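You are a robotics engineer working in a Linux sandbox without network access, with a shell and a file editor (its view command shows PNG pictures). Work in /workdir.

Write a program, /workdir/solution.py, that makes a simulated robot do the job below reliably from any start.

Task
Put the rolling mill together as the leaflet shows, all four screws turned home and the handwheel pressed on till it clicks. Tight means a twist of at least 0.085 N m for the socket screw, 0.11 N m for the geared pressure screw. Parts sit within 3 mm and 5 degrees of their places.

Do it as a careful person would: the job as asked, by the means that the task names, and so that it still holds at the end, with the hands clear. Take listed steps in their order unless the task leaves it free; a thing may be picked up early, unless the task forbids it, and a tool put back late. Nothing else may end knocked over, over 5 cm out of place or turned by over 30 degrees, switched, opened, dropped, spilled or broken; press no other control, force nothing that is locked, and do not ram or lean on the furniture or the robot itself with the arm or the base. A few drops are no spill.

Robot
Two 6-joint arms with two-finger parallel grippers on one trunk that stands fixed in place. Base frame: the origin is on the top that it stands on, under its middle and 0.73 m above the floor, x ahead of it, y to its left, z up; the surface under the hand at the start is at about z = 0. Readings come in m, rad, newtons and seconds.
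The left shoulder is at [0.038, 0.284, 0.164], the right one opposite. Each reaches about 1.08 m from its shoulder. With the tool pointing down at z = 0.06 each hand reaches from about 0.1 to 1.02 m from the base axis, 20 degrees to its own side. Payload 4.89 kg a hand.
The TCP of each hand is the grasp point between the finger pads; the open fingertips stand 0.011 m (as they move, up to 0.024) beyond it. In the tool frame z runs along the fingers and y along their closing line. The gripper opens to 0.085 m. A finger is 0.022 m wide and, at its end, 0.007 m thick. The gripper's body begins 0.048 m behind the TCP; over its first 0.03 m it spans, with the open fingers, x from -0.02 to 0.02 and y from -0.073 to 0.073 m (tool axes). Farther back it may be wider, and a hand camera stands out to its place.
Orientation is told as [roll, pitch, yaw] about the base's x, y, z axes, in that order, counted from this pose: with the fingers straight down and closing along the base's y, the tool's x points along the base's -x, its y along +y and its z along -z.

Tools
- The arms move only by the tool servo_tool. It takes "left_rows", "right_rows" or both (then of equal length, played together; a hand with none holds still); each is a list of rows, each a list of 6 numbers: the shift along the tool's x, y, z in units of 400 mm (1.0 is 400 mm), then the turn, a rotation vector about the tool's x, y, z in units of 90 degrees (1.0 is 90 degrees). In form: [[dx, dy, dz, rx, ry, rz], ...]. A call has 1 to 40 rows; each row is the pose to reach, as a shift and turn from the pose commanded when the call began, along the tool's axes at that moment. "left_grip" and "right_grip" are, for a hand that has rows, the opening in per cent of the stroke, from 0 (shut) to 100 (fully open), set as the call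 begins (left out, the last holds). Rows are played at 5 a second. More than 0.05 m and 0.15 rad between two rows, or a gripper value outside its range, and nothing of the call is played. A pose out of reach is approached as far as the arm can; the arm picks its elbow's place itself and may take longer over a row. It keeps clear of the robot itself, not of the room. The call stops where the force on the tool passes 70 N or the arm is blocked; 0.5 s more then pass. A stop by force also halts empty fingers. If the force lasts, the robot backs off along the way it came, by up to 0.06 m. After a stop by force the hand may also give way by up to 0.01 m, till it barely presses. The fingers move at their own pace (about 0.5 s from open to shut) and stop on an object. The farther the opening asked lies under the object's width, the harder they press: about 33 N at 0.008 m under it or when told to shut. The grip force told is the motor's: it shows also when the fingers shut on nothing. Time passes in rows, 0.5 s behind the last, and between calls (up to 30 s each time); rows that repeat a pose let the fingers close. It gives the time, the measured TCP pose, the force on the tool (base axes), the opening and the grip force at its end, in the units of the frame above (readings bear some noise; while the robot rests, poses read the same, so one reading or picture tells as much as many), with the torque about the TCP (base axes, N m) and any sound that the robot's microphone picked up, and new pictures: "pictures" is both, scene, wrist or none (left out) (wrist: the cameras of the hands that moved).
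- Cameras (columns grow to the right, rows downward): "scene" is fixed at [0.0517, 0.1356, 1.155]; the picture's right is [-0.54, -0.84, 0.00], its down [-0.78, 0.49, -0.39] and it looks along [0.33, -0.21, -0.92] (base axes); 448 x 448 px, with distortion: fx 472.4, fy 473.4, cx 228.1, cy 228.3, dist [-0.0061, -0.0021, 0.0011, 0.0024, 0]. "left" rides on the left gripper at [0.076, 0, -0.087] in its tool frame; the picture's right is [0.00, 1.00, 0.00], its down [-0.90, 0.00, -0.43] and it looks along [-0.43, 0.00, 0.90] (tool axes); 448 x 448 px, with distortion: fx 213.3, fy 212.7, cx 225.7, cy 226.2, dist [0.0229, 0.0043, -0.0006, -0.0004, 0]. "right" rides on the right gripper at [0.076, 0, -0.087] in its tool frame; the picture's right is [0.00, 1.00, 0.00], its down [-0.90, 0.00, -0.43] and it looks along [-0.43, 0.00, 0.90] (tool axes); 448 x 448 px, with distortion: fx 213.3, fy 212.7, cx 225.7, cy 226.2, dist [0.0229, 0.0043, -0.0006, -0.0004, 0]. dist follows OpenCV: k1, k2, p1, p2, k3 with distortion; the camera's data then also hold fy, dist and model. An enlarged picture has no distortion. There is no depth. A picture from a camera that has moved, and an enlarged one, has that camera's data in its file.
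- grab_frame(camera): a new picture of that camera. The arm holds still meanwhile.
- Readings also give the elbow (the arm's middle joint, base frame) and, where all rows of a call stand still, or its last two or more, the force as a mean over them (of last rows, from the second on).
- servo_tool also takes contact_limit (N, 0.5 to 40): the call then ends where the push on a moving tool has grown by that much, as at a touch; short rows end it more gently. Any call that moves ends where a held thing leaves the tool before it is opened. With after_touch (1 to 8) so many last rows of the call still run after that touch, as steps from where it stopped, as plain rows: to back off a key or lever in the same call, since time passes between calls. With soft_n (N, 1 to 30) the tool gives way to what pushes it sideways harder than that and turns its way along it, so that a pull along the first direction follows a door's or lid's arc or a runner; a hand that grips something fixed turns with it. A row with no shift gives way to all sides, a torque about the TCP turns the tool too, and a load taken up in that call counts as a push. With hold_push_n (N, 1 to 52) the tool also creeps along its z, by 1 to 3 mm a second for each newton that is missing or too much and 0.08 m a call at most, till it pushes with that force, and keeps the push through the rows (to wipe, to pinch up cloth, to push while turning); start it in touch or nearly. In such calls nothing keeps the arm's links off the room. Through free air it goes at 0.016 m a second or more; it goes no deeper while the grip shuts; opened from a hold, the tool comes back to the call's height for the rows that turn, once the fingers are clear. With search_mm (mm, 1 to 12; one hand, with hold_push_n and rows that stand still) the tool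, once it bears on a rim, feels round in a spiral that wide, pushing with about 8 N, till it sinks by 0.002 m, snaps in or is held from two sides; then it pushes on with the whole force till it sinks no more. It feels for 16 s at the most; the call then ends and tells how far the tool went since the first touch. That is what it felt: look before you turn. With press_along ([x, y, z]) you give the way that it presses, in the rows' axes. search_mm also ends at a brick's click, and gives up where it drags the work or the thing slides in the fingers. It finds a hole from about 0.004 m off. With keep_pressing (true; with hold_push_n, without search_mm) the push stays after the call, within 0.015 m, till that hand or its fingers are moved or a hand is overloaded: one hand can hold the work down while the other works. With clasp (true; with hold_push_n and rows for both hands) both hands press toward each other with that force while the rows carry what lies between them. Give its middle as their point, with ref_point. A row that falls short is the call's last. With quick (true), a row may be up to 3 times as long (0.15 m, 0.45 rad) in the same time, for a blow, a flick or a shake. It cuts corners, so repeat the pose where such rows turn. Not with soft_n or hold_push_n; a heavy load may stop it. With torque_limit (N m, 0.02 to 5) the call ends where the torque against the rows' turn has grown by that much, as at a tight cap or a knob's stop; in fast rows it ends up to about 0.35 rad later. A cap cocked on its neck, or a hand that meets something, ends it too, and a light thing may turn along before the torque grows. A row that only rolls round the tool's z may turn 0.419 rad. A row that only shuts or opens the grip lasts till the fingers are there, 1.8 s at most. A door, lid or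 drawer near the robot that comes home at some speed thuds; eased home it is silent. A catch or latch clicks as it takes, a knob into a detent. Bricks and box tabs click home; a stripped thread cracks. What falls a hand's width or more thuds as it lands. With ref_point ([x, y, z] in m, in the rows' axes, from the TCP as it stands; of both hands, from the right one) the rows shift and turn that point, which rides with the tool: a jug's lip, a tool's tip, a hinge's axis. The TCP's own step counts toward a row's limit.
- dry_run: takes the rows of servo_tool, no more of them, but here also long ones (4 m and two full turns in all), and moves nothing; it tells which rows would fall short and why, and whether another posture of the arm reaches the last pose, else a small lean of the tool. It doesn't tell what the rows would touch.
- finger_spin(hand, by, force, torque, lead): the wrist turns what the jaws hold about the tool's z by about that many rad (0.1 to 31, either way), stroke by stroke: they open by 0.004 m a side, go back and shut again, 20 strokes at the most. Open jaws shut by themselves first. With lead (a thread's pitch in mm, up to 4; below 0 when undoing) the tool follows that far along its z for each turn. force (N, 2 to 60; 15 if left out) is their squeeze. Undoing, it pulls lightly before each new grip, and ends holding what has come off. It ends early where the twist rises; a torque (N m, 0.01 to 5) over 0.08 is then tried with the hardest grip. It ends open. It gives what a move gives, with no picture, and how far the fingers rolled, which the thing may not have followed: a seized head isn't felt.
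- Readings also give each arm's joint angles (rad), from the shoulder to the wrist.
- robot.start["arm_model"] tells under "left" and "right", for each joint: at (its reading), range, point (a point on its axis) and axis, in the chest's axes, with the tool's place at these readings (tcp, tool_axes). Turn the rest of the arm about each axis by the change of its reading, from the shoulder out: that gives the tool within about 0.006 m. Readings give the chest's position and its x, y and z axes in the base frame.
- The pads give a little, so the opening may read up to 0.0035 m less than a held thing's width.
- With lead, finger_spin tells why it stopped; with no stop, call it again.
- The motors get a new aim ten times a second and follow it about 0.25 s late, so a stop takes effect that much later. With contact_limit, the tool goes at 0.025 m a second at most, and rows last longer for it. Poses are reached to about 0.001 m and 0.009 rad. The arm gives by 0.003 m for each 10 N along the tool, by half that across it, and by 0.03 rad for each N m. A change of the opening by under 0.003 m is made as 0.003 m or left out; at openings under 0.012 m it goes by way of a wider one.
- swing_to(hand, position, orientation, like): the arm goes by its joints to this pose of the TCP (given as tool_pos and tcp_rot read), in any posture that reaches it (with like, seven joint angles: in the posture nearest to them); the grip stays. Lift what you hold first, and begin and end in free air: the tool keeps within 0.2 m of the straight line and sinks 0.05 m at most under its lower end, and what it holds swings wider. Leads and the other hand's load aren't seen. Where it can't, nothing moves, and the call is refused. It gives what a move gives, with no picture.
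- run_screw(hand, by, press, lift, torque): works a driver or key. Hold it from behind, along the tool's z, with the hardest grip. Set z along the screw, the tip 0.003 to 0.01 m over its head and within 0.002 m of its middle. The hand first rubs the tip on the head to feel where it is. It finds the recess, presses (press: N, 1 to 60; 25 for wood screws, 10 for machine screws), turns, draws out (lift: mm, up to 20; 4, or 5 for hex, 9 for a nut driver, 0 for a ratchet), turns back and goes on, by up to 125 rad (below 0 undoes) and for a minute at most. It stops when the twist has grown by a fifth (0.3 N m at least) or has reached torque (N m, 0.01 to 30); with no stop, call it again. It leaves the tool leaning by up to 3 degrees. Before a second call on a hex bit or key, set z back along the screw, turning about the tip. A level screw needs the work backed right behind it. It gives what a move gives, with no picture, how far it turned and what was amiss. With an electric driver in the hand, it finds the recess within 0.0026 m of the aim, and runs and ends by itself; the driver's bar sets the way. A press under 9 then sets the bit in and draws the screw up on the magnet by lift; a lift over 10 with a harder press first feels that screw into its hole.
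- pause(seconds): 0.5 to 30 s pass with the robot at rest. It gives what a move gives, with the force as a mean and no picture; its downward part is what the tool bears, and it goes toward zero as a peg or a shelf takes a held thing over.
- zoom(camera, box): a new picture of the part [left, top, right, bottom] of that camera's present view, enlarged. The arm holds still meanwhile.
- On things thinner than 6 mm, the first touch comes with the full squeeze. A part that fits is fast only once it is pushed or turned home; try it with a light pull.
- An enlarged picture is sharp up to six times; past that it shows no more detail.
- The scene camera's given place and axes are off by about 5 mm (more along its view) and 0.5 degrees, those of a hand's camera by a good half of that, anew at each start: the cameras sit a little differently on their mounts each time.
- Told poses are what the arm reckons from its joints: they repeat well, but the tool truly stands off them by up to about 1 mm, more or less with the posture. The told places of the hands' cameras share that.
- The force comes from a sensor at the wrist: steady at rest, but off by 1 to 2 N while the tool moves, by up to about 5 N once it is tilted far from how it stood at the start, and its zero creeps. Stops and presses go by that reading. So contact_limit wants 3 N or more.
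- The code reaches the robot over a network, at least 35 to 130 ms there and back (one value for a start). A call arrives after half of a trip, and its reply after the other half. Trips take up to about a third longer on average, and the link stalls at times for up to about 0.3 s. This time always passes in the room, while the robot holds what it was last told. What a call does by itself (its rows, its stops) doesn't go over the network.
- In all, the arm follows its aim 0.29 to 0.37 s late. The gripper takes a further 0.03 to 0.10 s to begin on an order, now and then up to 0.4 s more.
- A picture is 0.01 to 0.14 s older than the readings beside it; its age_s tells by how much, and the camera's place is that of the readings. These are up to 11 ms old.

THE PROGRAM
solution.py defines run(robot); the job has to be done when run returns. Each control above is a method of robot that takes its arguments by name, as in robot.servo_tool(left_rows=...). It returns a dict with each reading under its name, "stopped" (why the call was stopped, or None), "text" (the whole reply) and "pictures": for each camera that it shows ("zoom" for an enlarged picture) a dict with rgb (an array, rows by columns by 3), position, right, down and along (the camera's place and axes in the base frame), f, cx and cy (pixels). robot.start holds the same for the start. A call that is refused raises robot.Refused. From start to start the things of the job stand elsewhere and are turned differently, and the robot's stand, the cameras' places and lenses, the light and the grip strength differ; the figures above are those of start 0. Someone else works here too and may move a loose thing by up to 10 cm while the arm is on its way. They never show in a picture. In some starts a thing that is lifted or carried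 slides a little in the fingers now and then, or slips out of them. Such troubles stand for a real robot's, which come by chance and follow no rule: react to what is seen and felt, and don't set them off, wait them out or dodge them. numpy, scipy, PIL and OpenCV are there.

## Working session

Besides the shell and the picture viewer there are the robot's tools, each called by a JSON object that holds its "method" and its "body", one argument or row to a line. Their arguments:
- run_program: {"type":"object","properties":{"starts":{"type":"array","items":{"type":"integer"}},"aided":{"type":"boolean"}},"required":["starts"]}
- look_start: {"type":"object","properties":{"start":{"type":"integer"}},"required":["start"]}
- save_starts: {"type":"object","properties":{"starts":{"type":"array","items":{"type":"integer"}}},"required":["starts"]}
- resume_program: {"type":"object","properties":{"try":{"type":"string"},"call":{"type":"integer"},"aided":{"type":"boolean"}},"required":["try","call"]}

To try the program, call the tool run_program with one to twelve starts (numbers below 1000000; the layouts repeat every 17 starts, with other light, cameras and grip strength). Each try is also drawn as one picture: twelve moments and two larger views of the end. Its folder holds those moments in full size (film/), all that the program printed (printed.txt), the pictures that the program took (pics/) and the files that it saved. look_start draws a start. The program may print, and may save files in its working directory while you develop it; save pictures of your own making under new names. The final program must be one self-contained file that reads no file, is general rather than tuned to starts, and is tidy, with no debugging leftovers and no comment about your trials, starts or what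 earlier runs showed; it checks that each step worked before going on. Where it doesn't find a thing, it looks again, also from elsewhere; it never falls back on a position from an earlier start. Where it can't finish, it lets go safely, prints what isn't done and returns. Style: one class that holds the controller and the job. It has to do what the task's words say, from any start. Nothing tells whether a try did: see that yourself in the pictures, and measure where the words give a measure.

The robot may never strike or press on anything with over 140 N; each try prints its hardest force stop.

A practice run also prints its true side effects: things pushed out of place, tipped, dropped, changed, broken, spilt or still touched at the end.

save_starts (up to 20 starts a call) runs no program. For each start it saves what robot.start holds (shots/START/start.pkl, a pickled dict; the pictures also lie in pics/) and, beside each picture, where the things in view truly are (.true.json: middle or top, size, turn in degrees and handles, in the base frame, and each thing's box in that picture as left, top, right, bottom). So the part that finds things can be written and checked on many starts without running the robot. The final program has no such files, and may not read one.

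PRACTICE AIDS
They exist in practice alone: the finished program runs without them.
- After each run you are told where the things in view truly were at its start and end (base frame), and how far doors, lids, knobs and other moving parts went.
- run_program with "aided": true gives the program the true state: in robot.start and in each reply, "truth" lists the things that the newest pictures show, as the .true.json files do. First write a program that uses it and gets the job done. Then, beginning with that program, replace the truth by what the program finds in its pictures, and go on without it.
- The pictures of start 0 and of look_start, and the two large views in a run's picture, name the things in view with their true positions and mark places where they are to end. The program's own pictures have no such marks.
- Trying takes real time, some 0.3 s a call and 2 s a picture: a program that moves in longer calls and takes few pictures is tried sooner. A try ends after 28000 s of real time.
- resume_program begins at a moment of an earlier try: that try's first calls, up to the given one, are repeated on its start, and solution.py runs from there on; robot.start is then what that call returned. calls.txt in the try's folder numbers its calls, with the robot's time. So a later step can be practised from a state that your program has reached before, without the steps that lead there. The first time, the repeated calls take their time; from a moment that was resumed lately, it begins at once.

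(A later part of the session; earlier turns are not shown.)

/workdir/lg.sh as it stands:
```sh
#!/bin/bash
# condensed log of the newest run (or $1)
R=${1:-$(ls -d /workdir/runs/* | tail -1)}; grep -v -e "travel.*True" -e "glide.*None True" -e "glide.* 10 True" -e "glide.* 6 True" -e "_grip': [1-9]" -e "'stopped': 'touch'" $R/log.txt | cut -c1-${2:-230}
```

```bash
cd /workdir; ./lg.sh "" 170 | sed 's/^\[[^]]*\]//'
```

```text
  glide 10.4 3 False err [ 0.29 -0.31 -3.72 -0.05 -0.08 -0.03] F [0.6 0.3 1.3]
 touch at 0.7221563907358064
  call pause right {'seconds': 1} w15.6 F [ 1.1 -0.4  0.7] T [0.01 0.13 0.04] {}
  call servo_tool right {'right_grip': 0.0} w9.6 F [ 3.3 -0.1  0.5] T [-0.09 -0.01  0.05] {}
 grip force 33.1 z 1.0996455631071267
 yaw -113 T [-8. -7.  4.] F [4.8 2.3 0.5] w 8.8 [(159.0, 0.133)]
 yaw -137 T [-3. -2.  4.] F [5.6 0.8 0.1] w 8.8 [(136.0, 0.132)]
 yaw -159 T [-5.  9.  3.] F [5.8 1.1 1.2] w 8.8 [(113.0, 0.132)]
 yaw 178 T [-9.  2.  5.] F [ 4.1 -1.3 -0.1] w 8.8 [(89.0, 0.132)]
 yaw 155 T [-31.   1.   1.] F [ 3.2 -0.9  3.4] w 8.8 [(66.0, 0.132)]
 yaw 146 T [-20.  -2.   4.] F [ 6.3 -2.4  0.4] w 8.8 [(57.0, 0.132)]
 yaw 138 T [-11.  -3.   5.] F [ 2.3 -1.3  2.7] w 8.8 [(49.0, 0.132)]
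 yaw 129 T [-15.   1.   5.] F [ 2.1 -1.4  1.9] w 8.8 [(41.0, 0.132)]
 yaw 121 T [-11.  -4.   8.] F [ 2.  -1.8  3.1] w 8.8 [(34.0, 0.132)]
 yaw 112 T [-20.   9.  11.] F [ 3.2 -1.1  3.6] w 8.8 [(28.0, 0.132)]
 yaw 103 T [-24.  15.  10.] F [ 4.1 -0.8  3.3] w 9.6 [(27.0, 0.132)]
 yaw 95 T [-13.   6.   8.] F [3.7 0.4 2.6] w 9.6 [(26.0, 0.132)]
 yaw 86 T [-16.  -3.   7.] F [ 3.  -1.8  2.7] w 10.0 [(26.0, 0.132)]
  call pause right {'seconds': 1} w15.6 F [-0.1  0.6  0.1] T [-0.12 -0.04  0.03] {}
 [(26.0, 0.132)]
Traceback (most recent call last):
  File "solution.py", line 1135, in run
    m.glide(h, tool_at(touch + up, PI / 2))
    ~~~~~~~^^^^^^^^^^^^^^^^^^^^^^^^^^^^^^^^
  File "/workdir/tools/dev.py", line 47, in glide
    ok=super().glide(hand,goal,limit,stride)
  File "solution.py", line 733, in glide
    return self.play(hand, spaced([self.aims[hand], goal], stride, 0.12), **options)
           ~~~~~~~~~^^^^^^^^^^^^^^^^^^^^^^^^^^^^^^^^^^^^^^^^^^^^^^^^^^^^^^^^^^^^^^^^
  File "solution.py", line 707, in play
    stopped = self.call("servo_tool", **self.rows(hand, batch), **options)["stopped"]
              ~~~~~~~~~^^^^^^^^^^^^^^^^^^^^^^^^^^^^^^^^^^^^^^^^^^^^^^^^^^^
  File "/workdir/tools/dev.py", line 38, in call
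    r=super().call(control,**kw)
  File "solution.py", line 682, in call
    reply = getattr(self.robot, control)(**arguments)
  File "/workdir/tools/dev.py", line 16, in g
    s.n+=1; s.last=f(**kw); return s.last
                   ~^^^^^^
Refused: row 1 steps farther than a row can; nothing moved
```

```bash
cd /workdir && ls -la . src tools foot && wc -l src/*.py && cat build.sh lg.sh
```

```text
.:
total 108
drwxr-xr-x 10 agent agent  4096 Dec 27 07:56 .
drwxr-xr-x 22 root  root   4096 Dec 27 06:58 ..
-rwxr-xr-x  1 agent agent   264 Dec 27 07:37 build.sh
drwxr-xr-x  2 agent agent  4096 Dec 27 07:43 foot
-rwxr-xr-x  1 agent agent   261 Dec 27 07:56 lg.sh
drwxr-xr-x  2 agent agent  4096 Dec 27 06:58 pics
drwxr-xr-x 19 agent agent  4096 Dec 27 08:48 runs
drwxr-xr-x 19 agent agent  4096 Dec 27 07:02 shots
-rw-r--r--  1 agent agent 56532 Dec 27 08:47 solution.py
drwxr-xr-x  2 agent agent  4096 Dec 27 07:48 src
drwxr-xr-x  3 agent agent  4096 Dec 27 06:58 start0
drwxr-xr-x  3 agent agent  4096 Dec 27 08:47 tools
drwxr-xr-x  2 agent agent  4096 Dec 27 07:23 v

foot:
total 16
drwxr-xr-x  2 agent agent 4096 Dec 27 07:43 .
drwxr-xr-x 10 agent agent 4096 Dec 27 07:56 ..
-rw-r--r--  1 agent agent 1564 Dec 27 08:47 a.py
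-rw-r--r--  1 agent agent 1029 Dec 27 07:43 b.py

src:
total 80
drwxr-xr-x  2 agent agent  4096 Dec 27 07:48 .
drwxr-xr-x 10 agent agent  4096 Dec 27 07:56 ..
-rw-r--r--  1 agent agent  9196 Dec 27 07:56 10_geom.py
-rw-r--r--  1 agent agent  5892 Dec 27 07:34 15_pictures.py
-rw-r--r--  1 agent agent  5571 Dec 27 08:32 20_arm.py
-rw-r--r--  1 agent agent  9793 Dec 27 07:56 30_parts.py
-rw-r--r--  1 agent agent  7342 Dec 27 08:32 50_control.py
-rw-r--r--  1 agent agent  4413 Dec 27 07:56 60_look.py
-rw-r--r--  1 agent agent 11581 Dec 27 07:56 70_handle.py
-rw-r--r--  1 agent agent  1180 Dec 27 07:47 80_job.py

tools:
total 44
drwxr-xr-x  3 agent agent 4096 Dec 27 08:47 .
drwxr-xr-x 10 agent agent 4096 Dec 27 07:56 ..
drwxr-xr-x  2 agent agent 4096 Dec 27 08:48 __pycache__
-rw-r--r--  1 agent agent 2100 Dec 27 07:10 base0.py
-rw-r--r--  1 agent agent 6093 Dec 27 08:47 dev.py
-rw-r--r--  1 agent agent 4046 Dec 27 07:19 kin.py
-rw-r--r--  1 agent agent 2934 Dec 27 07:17 meas.py
-rw-r--r--  1 agent agent  528 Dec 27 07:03 mont.py
-rw-r--r--  1 agent agent  581 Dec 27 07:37 off.py
-rw-r--r--  1 agent agent  719 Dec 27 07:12 showlog.py
  219 src/10_geom.py
  125 src/15_pictures.py
  116 src/20_arm.py
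  195 src/30_parts.py
  147 src/50_control.py
   79 src/60_look.py
  208 src/70_handle.py
   25 src/80_job.py
 1114 total
#!/bin/bash
# build.sh FOOTER  -> solution.py
cd /workdir; cat src/[0-9]*.py > solution.py; cat "$1" >> solution.py; python -c "
import importlib.util as u; s=u.spec_from_file_location('s','/workdir/solution.py'); m=u.module_from_spec(s); s.loader.exec_module(m)"
#!/bin/bash
# condensed log of the newest run (or $1)
R=${1:-$(ls -d /workdir/runs/* | tail -1)}; grep -v -e "travel.*True" -e "glide.*None True" -e "glide.* 10 True" -e "glide.* 6 True" -e "_grip': [1-9]" -e "'stopped': 'touch'" $R/log.txt | cut -c1-${2:-230}
```

```bash
cd /workdir && cat src/10_geom.py src/15_pictures.py src/20_arm.py
```

```text
import functools
import itertools
from types import SimpleNamespace as Record

import cv2
import numpy as np
from scipy.spatial.transform import Rotation

MM = 0.001
PI = np.pi
inv = np.linalg.inv
norm = np.linalg.norm


# ---------------------------------------------------------------- poses

def shift(x=0.0, y=0.0, z=0.0):
    pose = np.eye(4)
    pose[:3, 3] = x, y, z
    return pose


def twist(six):
    """Pose from a shift and a rotation vector."""
    pose = shift(*six[:3])
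    pose[:3, :3] = cv2.Rodrigues(np.array(six[3:], float))[0]
    return pose


def untwist(pose):
    return np.r_[pose[:3, 3], Rotation.from_matrix(pose[:3, :3]).as_rotvec()]


def turn(axis, angle):
    six = np.zeros(6)
    six[3 + "xyz".index(axis)] = angle
    return twist(six)


def apply(pose, points):
    return np.asarray(points, float) @ pose[:3, :3].T + pose[:3, 3]


def apart(a, b):
    """One number for how far two poses differ; a radian counts as 0.1 m."""
    cosine = (np.trace(a[:3, :3].T @ b[:3, :3]) - 1) / 2
    return norm(a[:3, 3] - b[:3, 3]) + 0.1 * np.arccos(min(max(cosine, -1.0), 1.0))


def heading(pose):
    return np.arctan2(pose[1, 0], pose[0, 0])


def wrap(angle, period=2 * PI):
    return (angle + period / 2) % period - period / 2


DOWN = np.diag([-1.0, 1.0, -1.0, 1.0])


# ---------------------------------------------------------------- solids (sizes in mm)

def circle(radius, x=0.0, y=0.0, n=28):
    a = np.arange(n) * 2 * PI / n
    return np.c_[x + radius * np.cos(a), y + radius * np.sin(a)]


def cog(teeth, root, tip, root_width, tip_width):
    """Outline of a spur gear with one tooth on the x axis."""
    tooth = np.array([root - 0.5j * root_width, tip - 0.5j * tip_width,
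                      tip + 0.5j * tip_width, root + 0.5j * root_width])
    points = np.concatenate([tooth * np.exp(2j * PI * k / teeth) for k in range(teeth)])
    return np.c_[points.real, points.imag]


def prism(outline, z0, z1, tone, pose=np.eye(4), holes=()):
    """A counter-clockwise outline drawn out along z."""
    loops = [np.array(outline, float) * MM] + [np.array(h, float)[::-1] * MM for h in holes]
    return Record(loops=loops, z0=z0 * MM, z1=z1 * MM, tone=tone, pose=pose, back=inv(pose),
                  a=np.vstack(loops), b=np.vstack([np.roll(v, -1, 0) for v in loops]))


def box(x0, x1, y0, y1, z0, z1, tone, pose=np.eye(4), holes=()):
    x0, x1, y0, y1 = *sorted((x0, x1)), *sorted((y0, y1))
    return prism([(x0, y0), (x1, y0), (x1, y1), (x0, y1)], z0, z1, tone, pose, holes)


def rod(radius, z0, z1, tone, pose=np.eye(4), x=0.0, y=0.0, holes=()):
    return prism(circle(radius, x, y), z0, z1, tone, pose, holes)


def within(solid, xy):
    """Which of the points lie inside the solid's outline."""
    a, b = solid.a, solid.b
    x, y = xy[:, :1], xy[:, 1:2]
    straddles = (a[:, 1] > y) != (b[:, 1] > y)
    slope = (b[:, 0] - a[:, 0]) / (b[:, 1] - a[:, 1] + 1e-15)
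    return (straddles & (x < a[:, 0] + (y - a[:, 1]) * slope)).sum(1) % 2 == 1


def hidden(solids, points, eye):
    """Which of the points have a solid between them and the eye."""
    blocked = np.zeros(len(points), bool)
    for solid in solids:
        p = apply(solid.back, points)
        ray = apply(solid.back, eye) - p
        low = np.r_[solid.a.min(0), solid.z0]
        high = np.r_[solid.a.max(0), solid.z1]
        ta, tb = (low - p) / (ray + 1e-15), (high - p) / (ray + 1e-15)
        t0, t1 = np.minimum(ta, tb).max(1).clip(0), np.maximum(ta, tb).min(1).clip(None, 1)
        near = np.flatnonzero((t0 < t1) & ~blocked)
        if len(solid.a) > 4 and len(near):
            s = p[near, :2] + t0[near, None] * ray[near, :2]
            d = (t1 - t0)[near, None] * ray[near, :2]
            e = solid.b - solid.a
            wx, wy = solid.a[:, 0] - s[:, :1], solid.a[:, 1] - s[:, 1:]
            det = d[:, :1] * e[:, 1] - d[:, 1:] * e[:, 0] + 1e-18
            u, v = (wx * e[:, 1] - wy * e[:, 0]) / det, (wx * d[:, 1:] - wy * d[:, :1]) / det
            crosses = ((u >= 0) & (u <= 1) & (v >= 0) & (v <= 1)).any(1)
            near = near[crosses | within(solid, s + d / 2)]
        blocked[near] = True
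    return blocked


def edges_of(solids):
    """Rows of start, end, the two faces' normals and whether the edge is sharp."""
    rows = []
    for solid in solids:
        for loop in solid.loops:
            n = len(loop)
            along = np.roll(loop, -1, 0) - loop
            side = np.c_[along[:, 1], -along[:, 0], np.zeros(n)] / norm(along, axis=1)[:, None]
            before, up = np.roll(side, 1, 0), np.tile([0.0, 0.0, 1.0], (n, 1))
            low, high = np.c_[loop, np.full(n, solid.z0)], np.c_[loop, np.full(n, solid.z1)]
            for a, b, n1, n2 in ((high, np.roll(high, -1, 0), side, up), (low, np.roll(low, -1, 0), side, -up),
                                 (low, high, side, before)):
                axes = solid.pose[:3, :3].T
                rows.append(np.c_[apply(solid.pose, a), apply(solid.pose, b), n1 @ axes, n2 @ axes,
                                  (n1 * n2).sum(1) < 0.9])
    return np.vstack(rows)


def model(solids, spacing):
    """Solids with points spread along those of their edges that can show."""
    edges = edges_of(solids)
    length = norm(edges[:, 3:6] - edges[:, :3], axis=1)
    count = np.maximum(1, np.round(length / (spacing * MM))).astype(int)
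    index = np.repeat(np.arange(len(edges)), count)
    part = np.concatenate([(np.arange(n) + 0.5) / n for n in count])
    e = edges[index]
    points = e[:, :3] + (e[:, 3:6] - e[:, :3]) * part[:, None]
    keep = np.ones(len(e), bool)
    for solid in solids:
        for out, back in ((e[:, 6:9], e[:, 9:12]), (e[:, 9:12], e[:, 6:9])):
            p = apply(solid.back, points + (out - back * 0.5 * e[:, 12:]) * 0.1 * MM)
            covered = (p[:, 2] > solid.z0) & (p[:, 2] < solid.z1) & within(solid, p[:, :2])
            p = apply(solid.back, points + (out + back) * 0.1 * MM)
            buried = (p[:, 2] > solid.z0) & (p[:, 2] < solid.z1) & within(solid, p[:, :2])
            p = apply(solid.back, points + (out - back) * 0.1 * MM)
            flush = (p[:, 2] > solid.z0) & (p[:, 2] < solid.z1) & within(solid, p[:, :2])
            keep &= ~(buried | (covered & flush & (e[:, 12] > 0)))
    e, index = e[keep], index[keep]
    return Record(solids=solids, points=points[keep], along=(e[:, 3:6] - e[:, :3]) / length[index, None],
                  n1=e[:, 6:9], n2=e[:, 9:12], sharp=e[:, 12] > 0, index=index, part=part[keep],
                  size=np.minimum(length[index] / count[index] / (spacing * MM), 1.0))


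# ---------------------------------------------------------------- distances

def body(solids, spacing):
    """Solids taken as boxes and cylinders, with points along their edges."""
    places, halves, rounds, points = [], [], [], []
    for solid in solids:
        low, high = np.r_[solid.a.min(0), solid.z0], np.r_[solid.a.max(0), solid.z1]
        half, place = (high - low) / 2, solid.pose @ shift(*(low + high) / 2)
        radii = norm(solid.loops[0] - (low + high)[:2] / 2, axis=1)
        is_round = len(radii) > 8 and radii.min() > 0.8 * radii.max()
        ticks = [np.linspace(-h, h, int(np.ceil(2 * h / (spacing * MM))) + 1) for h in half]
        if is_round:
            ring = circle(half[0], n=max(3 * len(ticks[0]), 8))
            grid = np.c_[np.tile(ring, (len(ticks[2]), 1)), np.repeat(ticks[2], len(ring))]
        else:
            grid = np.vstack([list(itertools.product(*(t if k == axis else t[[0, -1]] for k, t in enumerate(ticks))))
                              for axis in range(3)])
        places.append(place)
        halves.append(half)
        rounds.append(is_round)
        points.append(apply(place, grid))
    return Record(places=np.array(places), halves=np.array(halves), rounds=np.array(rounds), points=np.vstack(points),
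                  counts=np.array([len(p) for p in points]))


def gather(placed):
    """One body from pairs of a body and its pose."""
    return Record(places=np.vstack([pose @ b.places for b, pose in placed]),
                  points=np.vstack([apply(pose, b.points) for b, pose in placed]),
                  **{key: np.concatenate([getattr(b, key) for b, _ in placed]) for key in ("halves", "rounds", "counts")})


def distances(bulk, points, which=slice(None)):
    """Signed distance of each point (columns) from each of the body's solids (rows)."""
    places, halves, rounds = bulk.places[which], bulk.halves[which], bulk.rounds[which]
    p = (points - places[:, None, :3, 3]) @ places[:, :3, :3]
    q = np.abs(p) - halves[:, None]
    q[rounds, :, 0] = np.hypot(p[rounds, :, 0], p[rounds, :, 1]) - halves[rounds, :1]
    q[rounds, :, 1] = -1.0
    return norm(q.clip(0), axis=2) + q.max(2).clip(None, 0)


def gap(a, b, enough):
    """The distance between two bodies, as far as it is under enough."""
    near = distances(b, a.places[:, :3, 3]) - norm(a.halves, axis=1) < enough
    if not near.any():
        return enough
    of_a, of_b = near.any(0), near.any(1)
    return min(enough, distances(b, a.points[np.repeat(of_a, a.counts)], of_b).min(),
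               distances(a, b.points[np.repeat(of_b, b.counts)], of_a).min())


# ---------------------------------------------------------------- pictures

def picture(raw):
    told = shift(*raw["position"])
    axes = np.column_stack([raw["right"], raw["down"], raw["along"]])
    told[:3, :3] = Rotation.from_matrix(axes).as_matrix()
    rgb = np.ascontiguousarray(raw["rgb"])
    tones = cv2.GaussianBlur(np.log(rgb.astype(np.float32) + 25.0), (0, 0), 0.7)
    return Record(rgb=rgb, tones=tones, told=told, pose=told, f=raw["f"], centre=np.array([raw["cx"], raw["cy"]]),
                  covers=[], free=None)


def project(pic, points, pose=None):
    p = apply(inv(pic.pose if pose is None else pose), points)
    return pic.centre + pic.f * p[..., :2] / np.maximum(p[..., 2:], 1e-3)


def sample(image, xy):
    flat = xy.reshape(-1, xy.shape[-2] if xy.ndim > 2 else 1, 2).astype(np.float32)
    values = cv2.remap(image, flat[..., 0], flat[..., 1], cv2.INTER_LINEAR, borderMode=cv2.BORDER_REPLICATE)
    return values.reshape(xy.shape[:-1] + image.shape[2:])


def showing(shape, pose, pic):
    """Indices of the model's edge points that the picture shows."""
    eye = apply(inv(pose), pic.pose[:3, 3])
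    ray = eye - shape.points
    f1, f2 = (ray * shape.n1).sum(1) > 0, (ray * shape.n2).sum(1) > 0
    world = apply(pose, shape.points)
    xy = project(pic, world)
    inside = (xy > 3).all(1) & (xy < np.array(pic.rgb.shape[1::-1]) - 4).all(1) & (world[:, 2] > -3 * MM)
    seen = np.flatnonzero(np.where(shape.sharp, f1 | f2, f1 != f2) & inside)
    if pic.free is not None:
        seen = seen[pic.free[xy[seen, 1].astype(int), xy[seen, 0].astype(int)]]
    lifted = shape.points[seen] + (shape.n1 + shape.n2)[seen] * 0.06 * MM
    keep = ~hidden(shape.solids, lifted, eye)
    for solids, place in pic.covers:
        keep &= ~hidden(solids, apply(inv(place) @ pose, lifted), apply(inv(place), pic.pose[:3, 3]))
    return seen[keep]


def edge_marks(shape, pose, pic, reach):
    """For each edge point in view, the picture's strongest edges across it, up to reach pixels off."""
    seen = showing(shape, pose, pic)
    if len(seen) < 4:
        return None
    world = apply(pose, shape.points[seen])
    xy = project(pic, world)
    along = project(pic, world + shape.along[seen] @ pose[:3, :3].T * MM) - xy
    length = norm(along, axis=1) + 1e-9
    along /= length[:, None]
    normal = along[:, ::-1] * [1, -1]
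    steps = np.arange(-reach - 2, reach + 3)
    line = xy[:, None] + normal[:, None] * steps[:, None]
    ahead, mid, behind = (sample(pic.tones, line + along[:, None] * k) for k in (1.5, 0.0, -1.5))
    profile = (ahead + mid + behind) / 3
    across = norm(profile[:, 2:] - profile[:, :-2], axis=2) / 2
    strength = (across - norm(ahead - behind, axis=2)[:, 1:-1] / 3).clip(0)
    left, here, right = across[:, :-2], across[:, 1:-1], across[:, 2:]
    peaks = np.where((here >= left) & (here > right), strength[:, 1:-1], 0)
    offset = steps[2:-2] + ((left - right) / (2 * np.minimum(left - 2 * here + right, -1e-6))).clip(-0.5, 0.5)
    best = np.argsort(-peaks, axis=1)[:, :4]
    peaks, offset = np.take_along_axis(peaks, best, 1), np.take_along_axis(offset, best, 1)
    return Record(pic=pic, seen=seen, xy=xy, normal=normal, offset=offset,
                  strength=peaks ** 2 / (peaks ** 2 + 0.04 ** 2) * (0.6 + 0.4 * np.tanh(peaks / 0.2)),
                  weight=shape.size[seen] * np.minimum(length / np.percentile(length, 75), 1.0))


def pull(marks, xy, spread):
    """How far each point is to move across its edge, and how much that counts."""
    gap = marks.offset - ((xy - marks.xy) * marks.normal).sum(1)[:, None]
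    match = marks.strength * np.exp(-0.5 * (gap / spread) ** 2)
    total = match.sum(1)
    return (match * gap).sum(1) / (total + 1e-9), marks.weight * total / (total + 0.15)


def solve(marks, pixels, sigma, spreads, start=None):
    """Unknowns, known beforehand to within sigma, that lay pixels(unknowns) on the marked edges."""
    x = np.zeros(len(sigma)) if start is None else start.copy()
    here = pixels(x)
    slopes = [np.empty((len(m.xy), len(x))) for m in marks]
    for k, step in enumerate(np.eye(len(x)) * 1e-5):
        for slope, m, a, b in zip(slopes, marks, here, pixels(x + step)):
            slope[:, k] = ((b - a) * m.normal).sum(1) / 1e-5
    slope = np.vstack(slopes)
    for spread in spreads:
        gap, weight = map(np.concatenate, zip(*(pull(m, xy, spread) for m, xy in zip(marks, pixels(x)))))
        weight = weight / (8 * max(spread, 1.0) ** 2)
        x += np.linalg.solve(slope.T @ (slope * weight[:, None]) + np.diag(sigma ** -2.0),
                             slope.T @ (gap * weight) - x * sigma ** -2.0)
    return x


def agreement(shape, pose, pics):
    """The share of the model's edges that the pictures bear out."""
    got = total = 0.0
    for marks in filter(None, (edge_marks(shape, pose, pic, 3) for pic in pics)):
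        got += marks.weight @ (marks.strength * np.exp(-0.5 * (marks.offset / 1.3) ** 2)).max(1)
        total += marks.weight.sum()
    return got / (total + 10.0)


def fit(shape, pose, pics, sigma, reaches=(12, 6, 3), axes=np.eye(3)):
    """Pose that lays the model on the pictures; sigma bounds its shift and turn along the given axes."""
    sigma = np.array(sigma, float)
    free = sigma > 0
    pivot = shift(*apply(pose, shape.points.mean(0)))
    pivot[:3, :3] = axes
    rest = inv(pivot) @ pose

    def posed(x):
        six = np.zeros(6)
        six[free] = x
        return pivot @ twist(six) @ rest

    x = np.zeros(free.sum())
    for reach in reaches:
        marks = list(filter(None, (edge_marks(shape, posed(x), pic, reach) for pic in pics)))
        if not marks:
            break
        x = solve(marks, lambda v: [project(m.pic, apply(posed(v), shape.points[m.seen])) for m in marks],
                  sigma[free], np.geomspace(reach / 1.7, max(reach / 4, 0.9), 6), x)
    return posed(x)


# ---------------------------------------------------------------- the arms

HANDS = ("left", "right")
MIRROR = {"left": np.eye(4), "right": np.diag([1.0, -1.0, 1.0, 1.0])}
SHOULDER = np.array([0.06, 0.42, 0.164])
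UPPER_ARM, FOREARM, WRIST_OFFSET, WRIST, HAND = 0.425, 0.392, 0.134, 0.1, 0.242
JOINT_LOW = np.array([-2.967, -1.658, 0.035, -1.152, -2.967, -3.054])
JOINT_HIGH = np.array([2.967, 1.955, 2.862, 4.765, 2.967, 3.054])
ARM_RADIUS = 0.06
ROW_UNITS = np.array([0.4] * 3 + [PI / 2] * 3)
RESOLUTION = np.array([0.0006] * 3 + [0.005] * 3)
CAMERA = np.array([0.076, 0.0, -0.087])
UP = np.array([0.0, 0.0, 1.0])


def cross(a, b):
    return np.array([a[1] * b[2] - a[2] * b[1], a[2] * b[0] - a[0] * b[2], a[0] * b[1] - a[1] * b[0]])


def joints(hand, tool, margin=0.0):
    """Joint angles for a tool pose with the elbow up, or None where there are none."""
    tool = MIRROR[hand] @ tool @ MIRROR[hand]
    x, z = tool[:3, 0], tool[:3, 2]
    wrist = tool[:3, 3] - HAND * z - SHOULDER
    radius = np.hypot(wrist[0], wrist[1])
    if radius < WRIST_OFFSET + 0.03:
        return None
    pan = -np.arctan2(wrist[1], wrist[0]) - np.arcsin(WRIST_OFFSET / radius)
    out, side = np.array([np.cos(pan), -np.sin(pan), 0.0]), np.array([np.sin(pan), np.cos(pan), 0.0])
    link = cross(z, side)
    if norm(link) < 0.25:
        return None
    link /= norm(link)
    far, high = (wrist - WRIST * link) @ out, wrist[2] - WRIST * link[2]
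    bend = (far ** 2 + high ** 2 - UPPER_ARM ** 2 - FOREARM ** 2) / (2 * UPPER_ARM * FOREARM)
    if abs(bend) > 1:
        return None
    elbow = np.arccos(bend)
    lift = np.arctan2(far, high) - np.arctan2(FOREARM * np.sin(elbow), UPPER_ARM + FOREARM * bend)
    pitch = (lift + elbow + PI / 2 - np.arctan2(link @ out, link[2]) - JOINT_LOW[3]) % (2 * PI) + JOINT_LOW[3]
    q = np.array([pan, lift, elbow, pitch, np.arccos(-z @ side), np.arctan2(cross(link, x) @ z, -link @ x)])
    slack = margin * np.array([1, 1, 2, 1, 1, 1])
    return q if (q > JOINT_LOW + slack).all() and (q < JOINT_HIGH - margin).all() else None


def posture(hand, q):
    """The tool's pose at these joint angles, and points down the middle of the forearm and wrist."""
    out, side = np.array([np.cos(q[0]), -np.sin(q[0]), 0.0]), np.array([np.sin(q[0]), np.cos(q[0]), 0.0])
    upper, fore, link = (np.sin(a) * out + np.cos(a) * UP for a in (q[1], q[1] + q[2], q[1] + q[2] - q[3] + PI / 2))
    z = np.sin(q[4]) * cross(side, link) - np.cos(q[4]) * side
    x = np.sin(q[5]) * cross(z, link) - np.cos(q[5]) * link
    elbow = SHOULDER + UPPER_ARM * upper
    first = elbow + FOREARM * fore
    second = first - WRIST_OFFSET * side
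    third = second + WRIST * link
    tool = shift(*third + HAND * z)
    tool[:3, :3] = np.column_stack([x, cross(z, x), z])
    spine = np.vstack([np.linspace(elbow, first, 8), first + 0.02 * side, (first + second) / 2, second,
                       second - 0.025 * link, third, third - 0.025 * z, third + 0.05 * z, third + 0.1 * z])
    return MIRROR[hand] @ tool @ MIRROR[hand], apply(MIRROR[hand], spine)


def fingertip(width):
    """How far the fingertips stand beyond the TCP at this opening (both in mm)."""
    return 24 - 13 * ((width / 2 - 4) / 38.5) ** 2


def jaws(width, grow=0.0):
    """The palm and the fingers at this opening."""
    half, tip = width / 2, fingertip(width)
    span = max(62, half + 31)
    extents = [(-20, 20, -span, span, -95, -48)]
    for s in (1, -1):
        extents += [(-11, 11, *sorted((s * half, s * (half + 7.5))), tip - 6, tip),
                    (-11, 11, *sorted((s * half, s * (half + 13.5))), tip - 38, tip - 6),
                    (-19, 19, *sorted((s * half, s * (half + 30))), tip - 55, tip - 38),
                    (-20, 20, *sorted((s * 13, s * (half + 31))), -48, min(tip - 50, -30))]
    return [box(*np.add(e, [-grow, grow] * 3), "black") for e in extents]


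@functools.cache
def gripper(width):
    """The whole hand with its camera, for telling distances."""
    return body(jaws(width) + [box(-30, 30, -40, 40, -100, -78, "black"), rod(40, -150, -95, "black"),
                               box(-59, -30, -18, 18, -120, -78, "black"), box(30, 62, -18, 18, -125, -98, "black"),
                               box(60, 100, -18, 18, -118, -79, "black")], 7)


def spaced(poses, metres, radians):
    """Evenly spread poses along a dense path, no further apart than given; the first is left out."""
    steps = np.array([untwist(inv(a) @ b) for a, b in zip(poses, poses[1:])])
    run = np.r_[0, np.cumsum(np.maximum(norm(steps[:, :3], axis=1) / metres, norm(steps[:, 3:], axis=1) / radians))]
    marks = np.interp(np.linspace(0, run[-1], int(run[-1]) + 2)[1:], run, np.arange(len(poses)))
    index = np.minimum(marks.astype(int), len(steps) - 1)
    return [poses[i] @ twist(steps[i] * (m - i)) for i, m in zip(index, marks)]


def sweep(hand, start, goal):
    """The tool's path when all joints turn evenly, or None."""
    a, b = joints(hand, start), joints(hand, goal)
    if a is None or b is None:
        return None
    return [posture(hand, q)[0] for q in np.linspace(a, b, 3 + int(8 * np.abs(b - a).max()))]


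def viewpoint(target, distance, yaw, tilt):
    """Tool pose whose camera sees the target, clear of the fingers, from that far and that much off the vertical."""
    tool = turn("z", yaw) @ turn("y", 0.1 - tilt) @ DOWN
    tool[:3, 3] = target - tool[:3, :3] @ (CAMERA + distance * np.array([-np.sin(0.1), 0.0, np.cos(0.1)]))
    return tool


def upright(x, y, z, yaw=0.0):
    return shift(x, y, z) @ turn("z", yaw) @ DOWN
```

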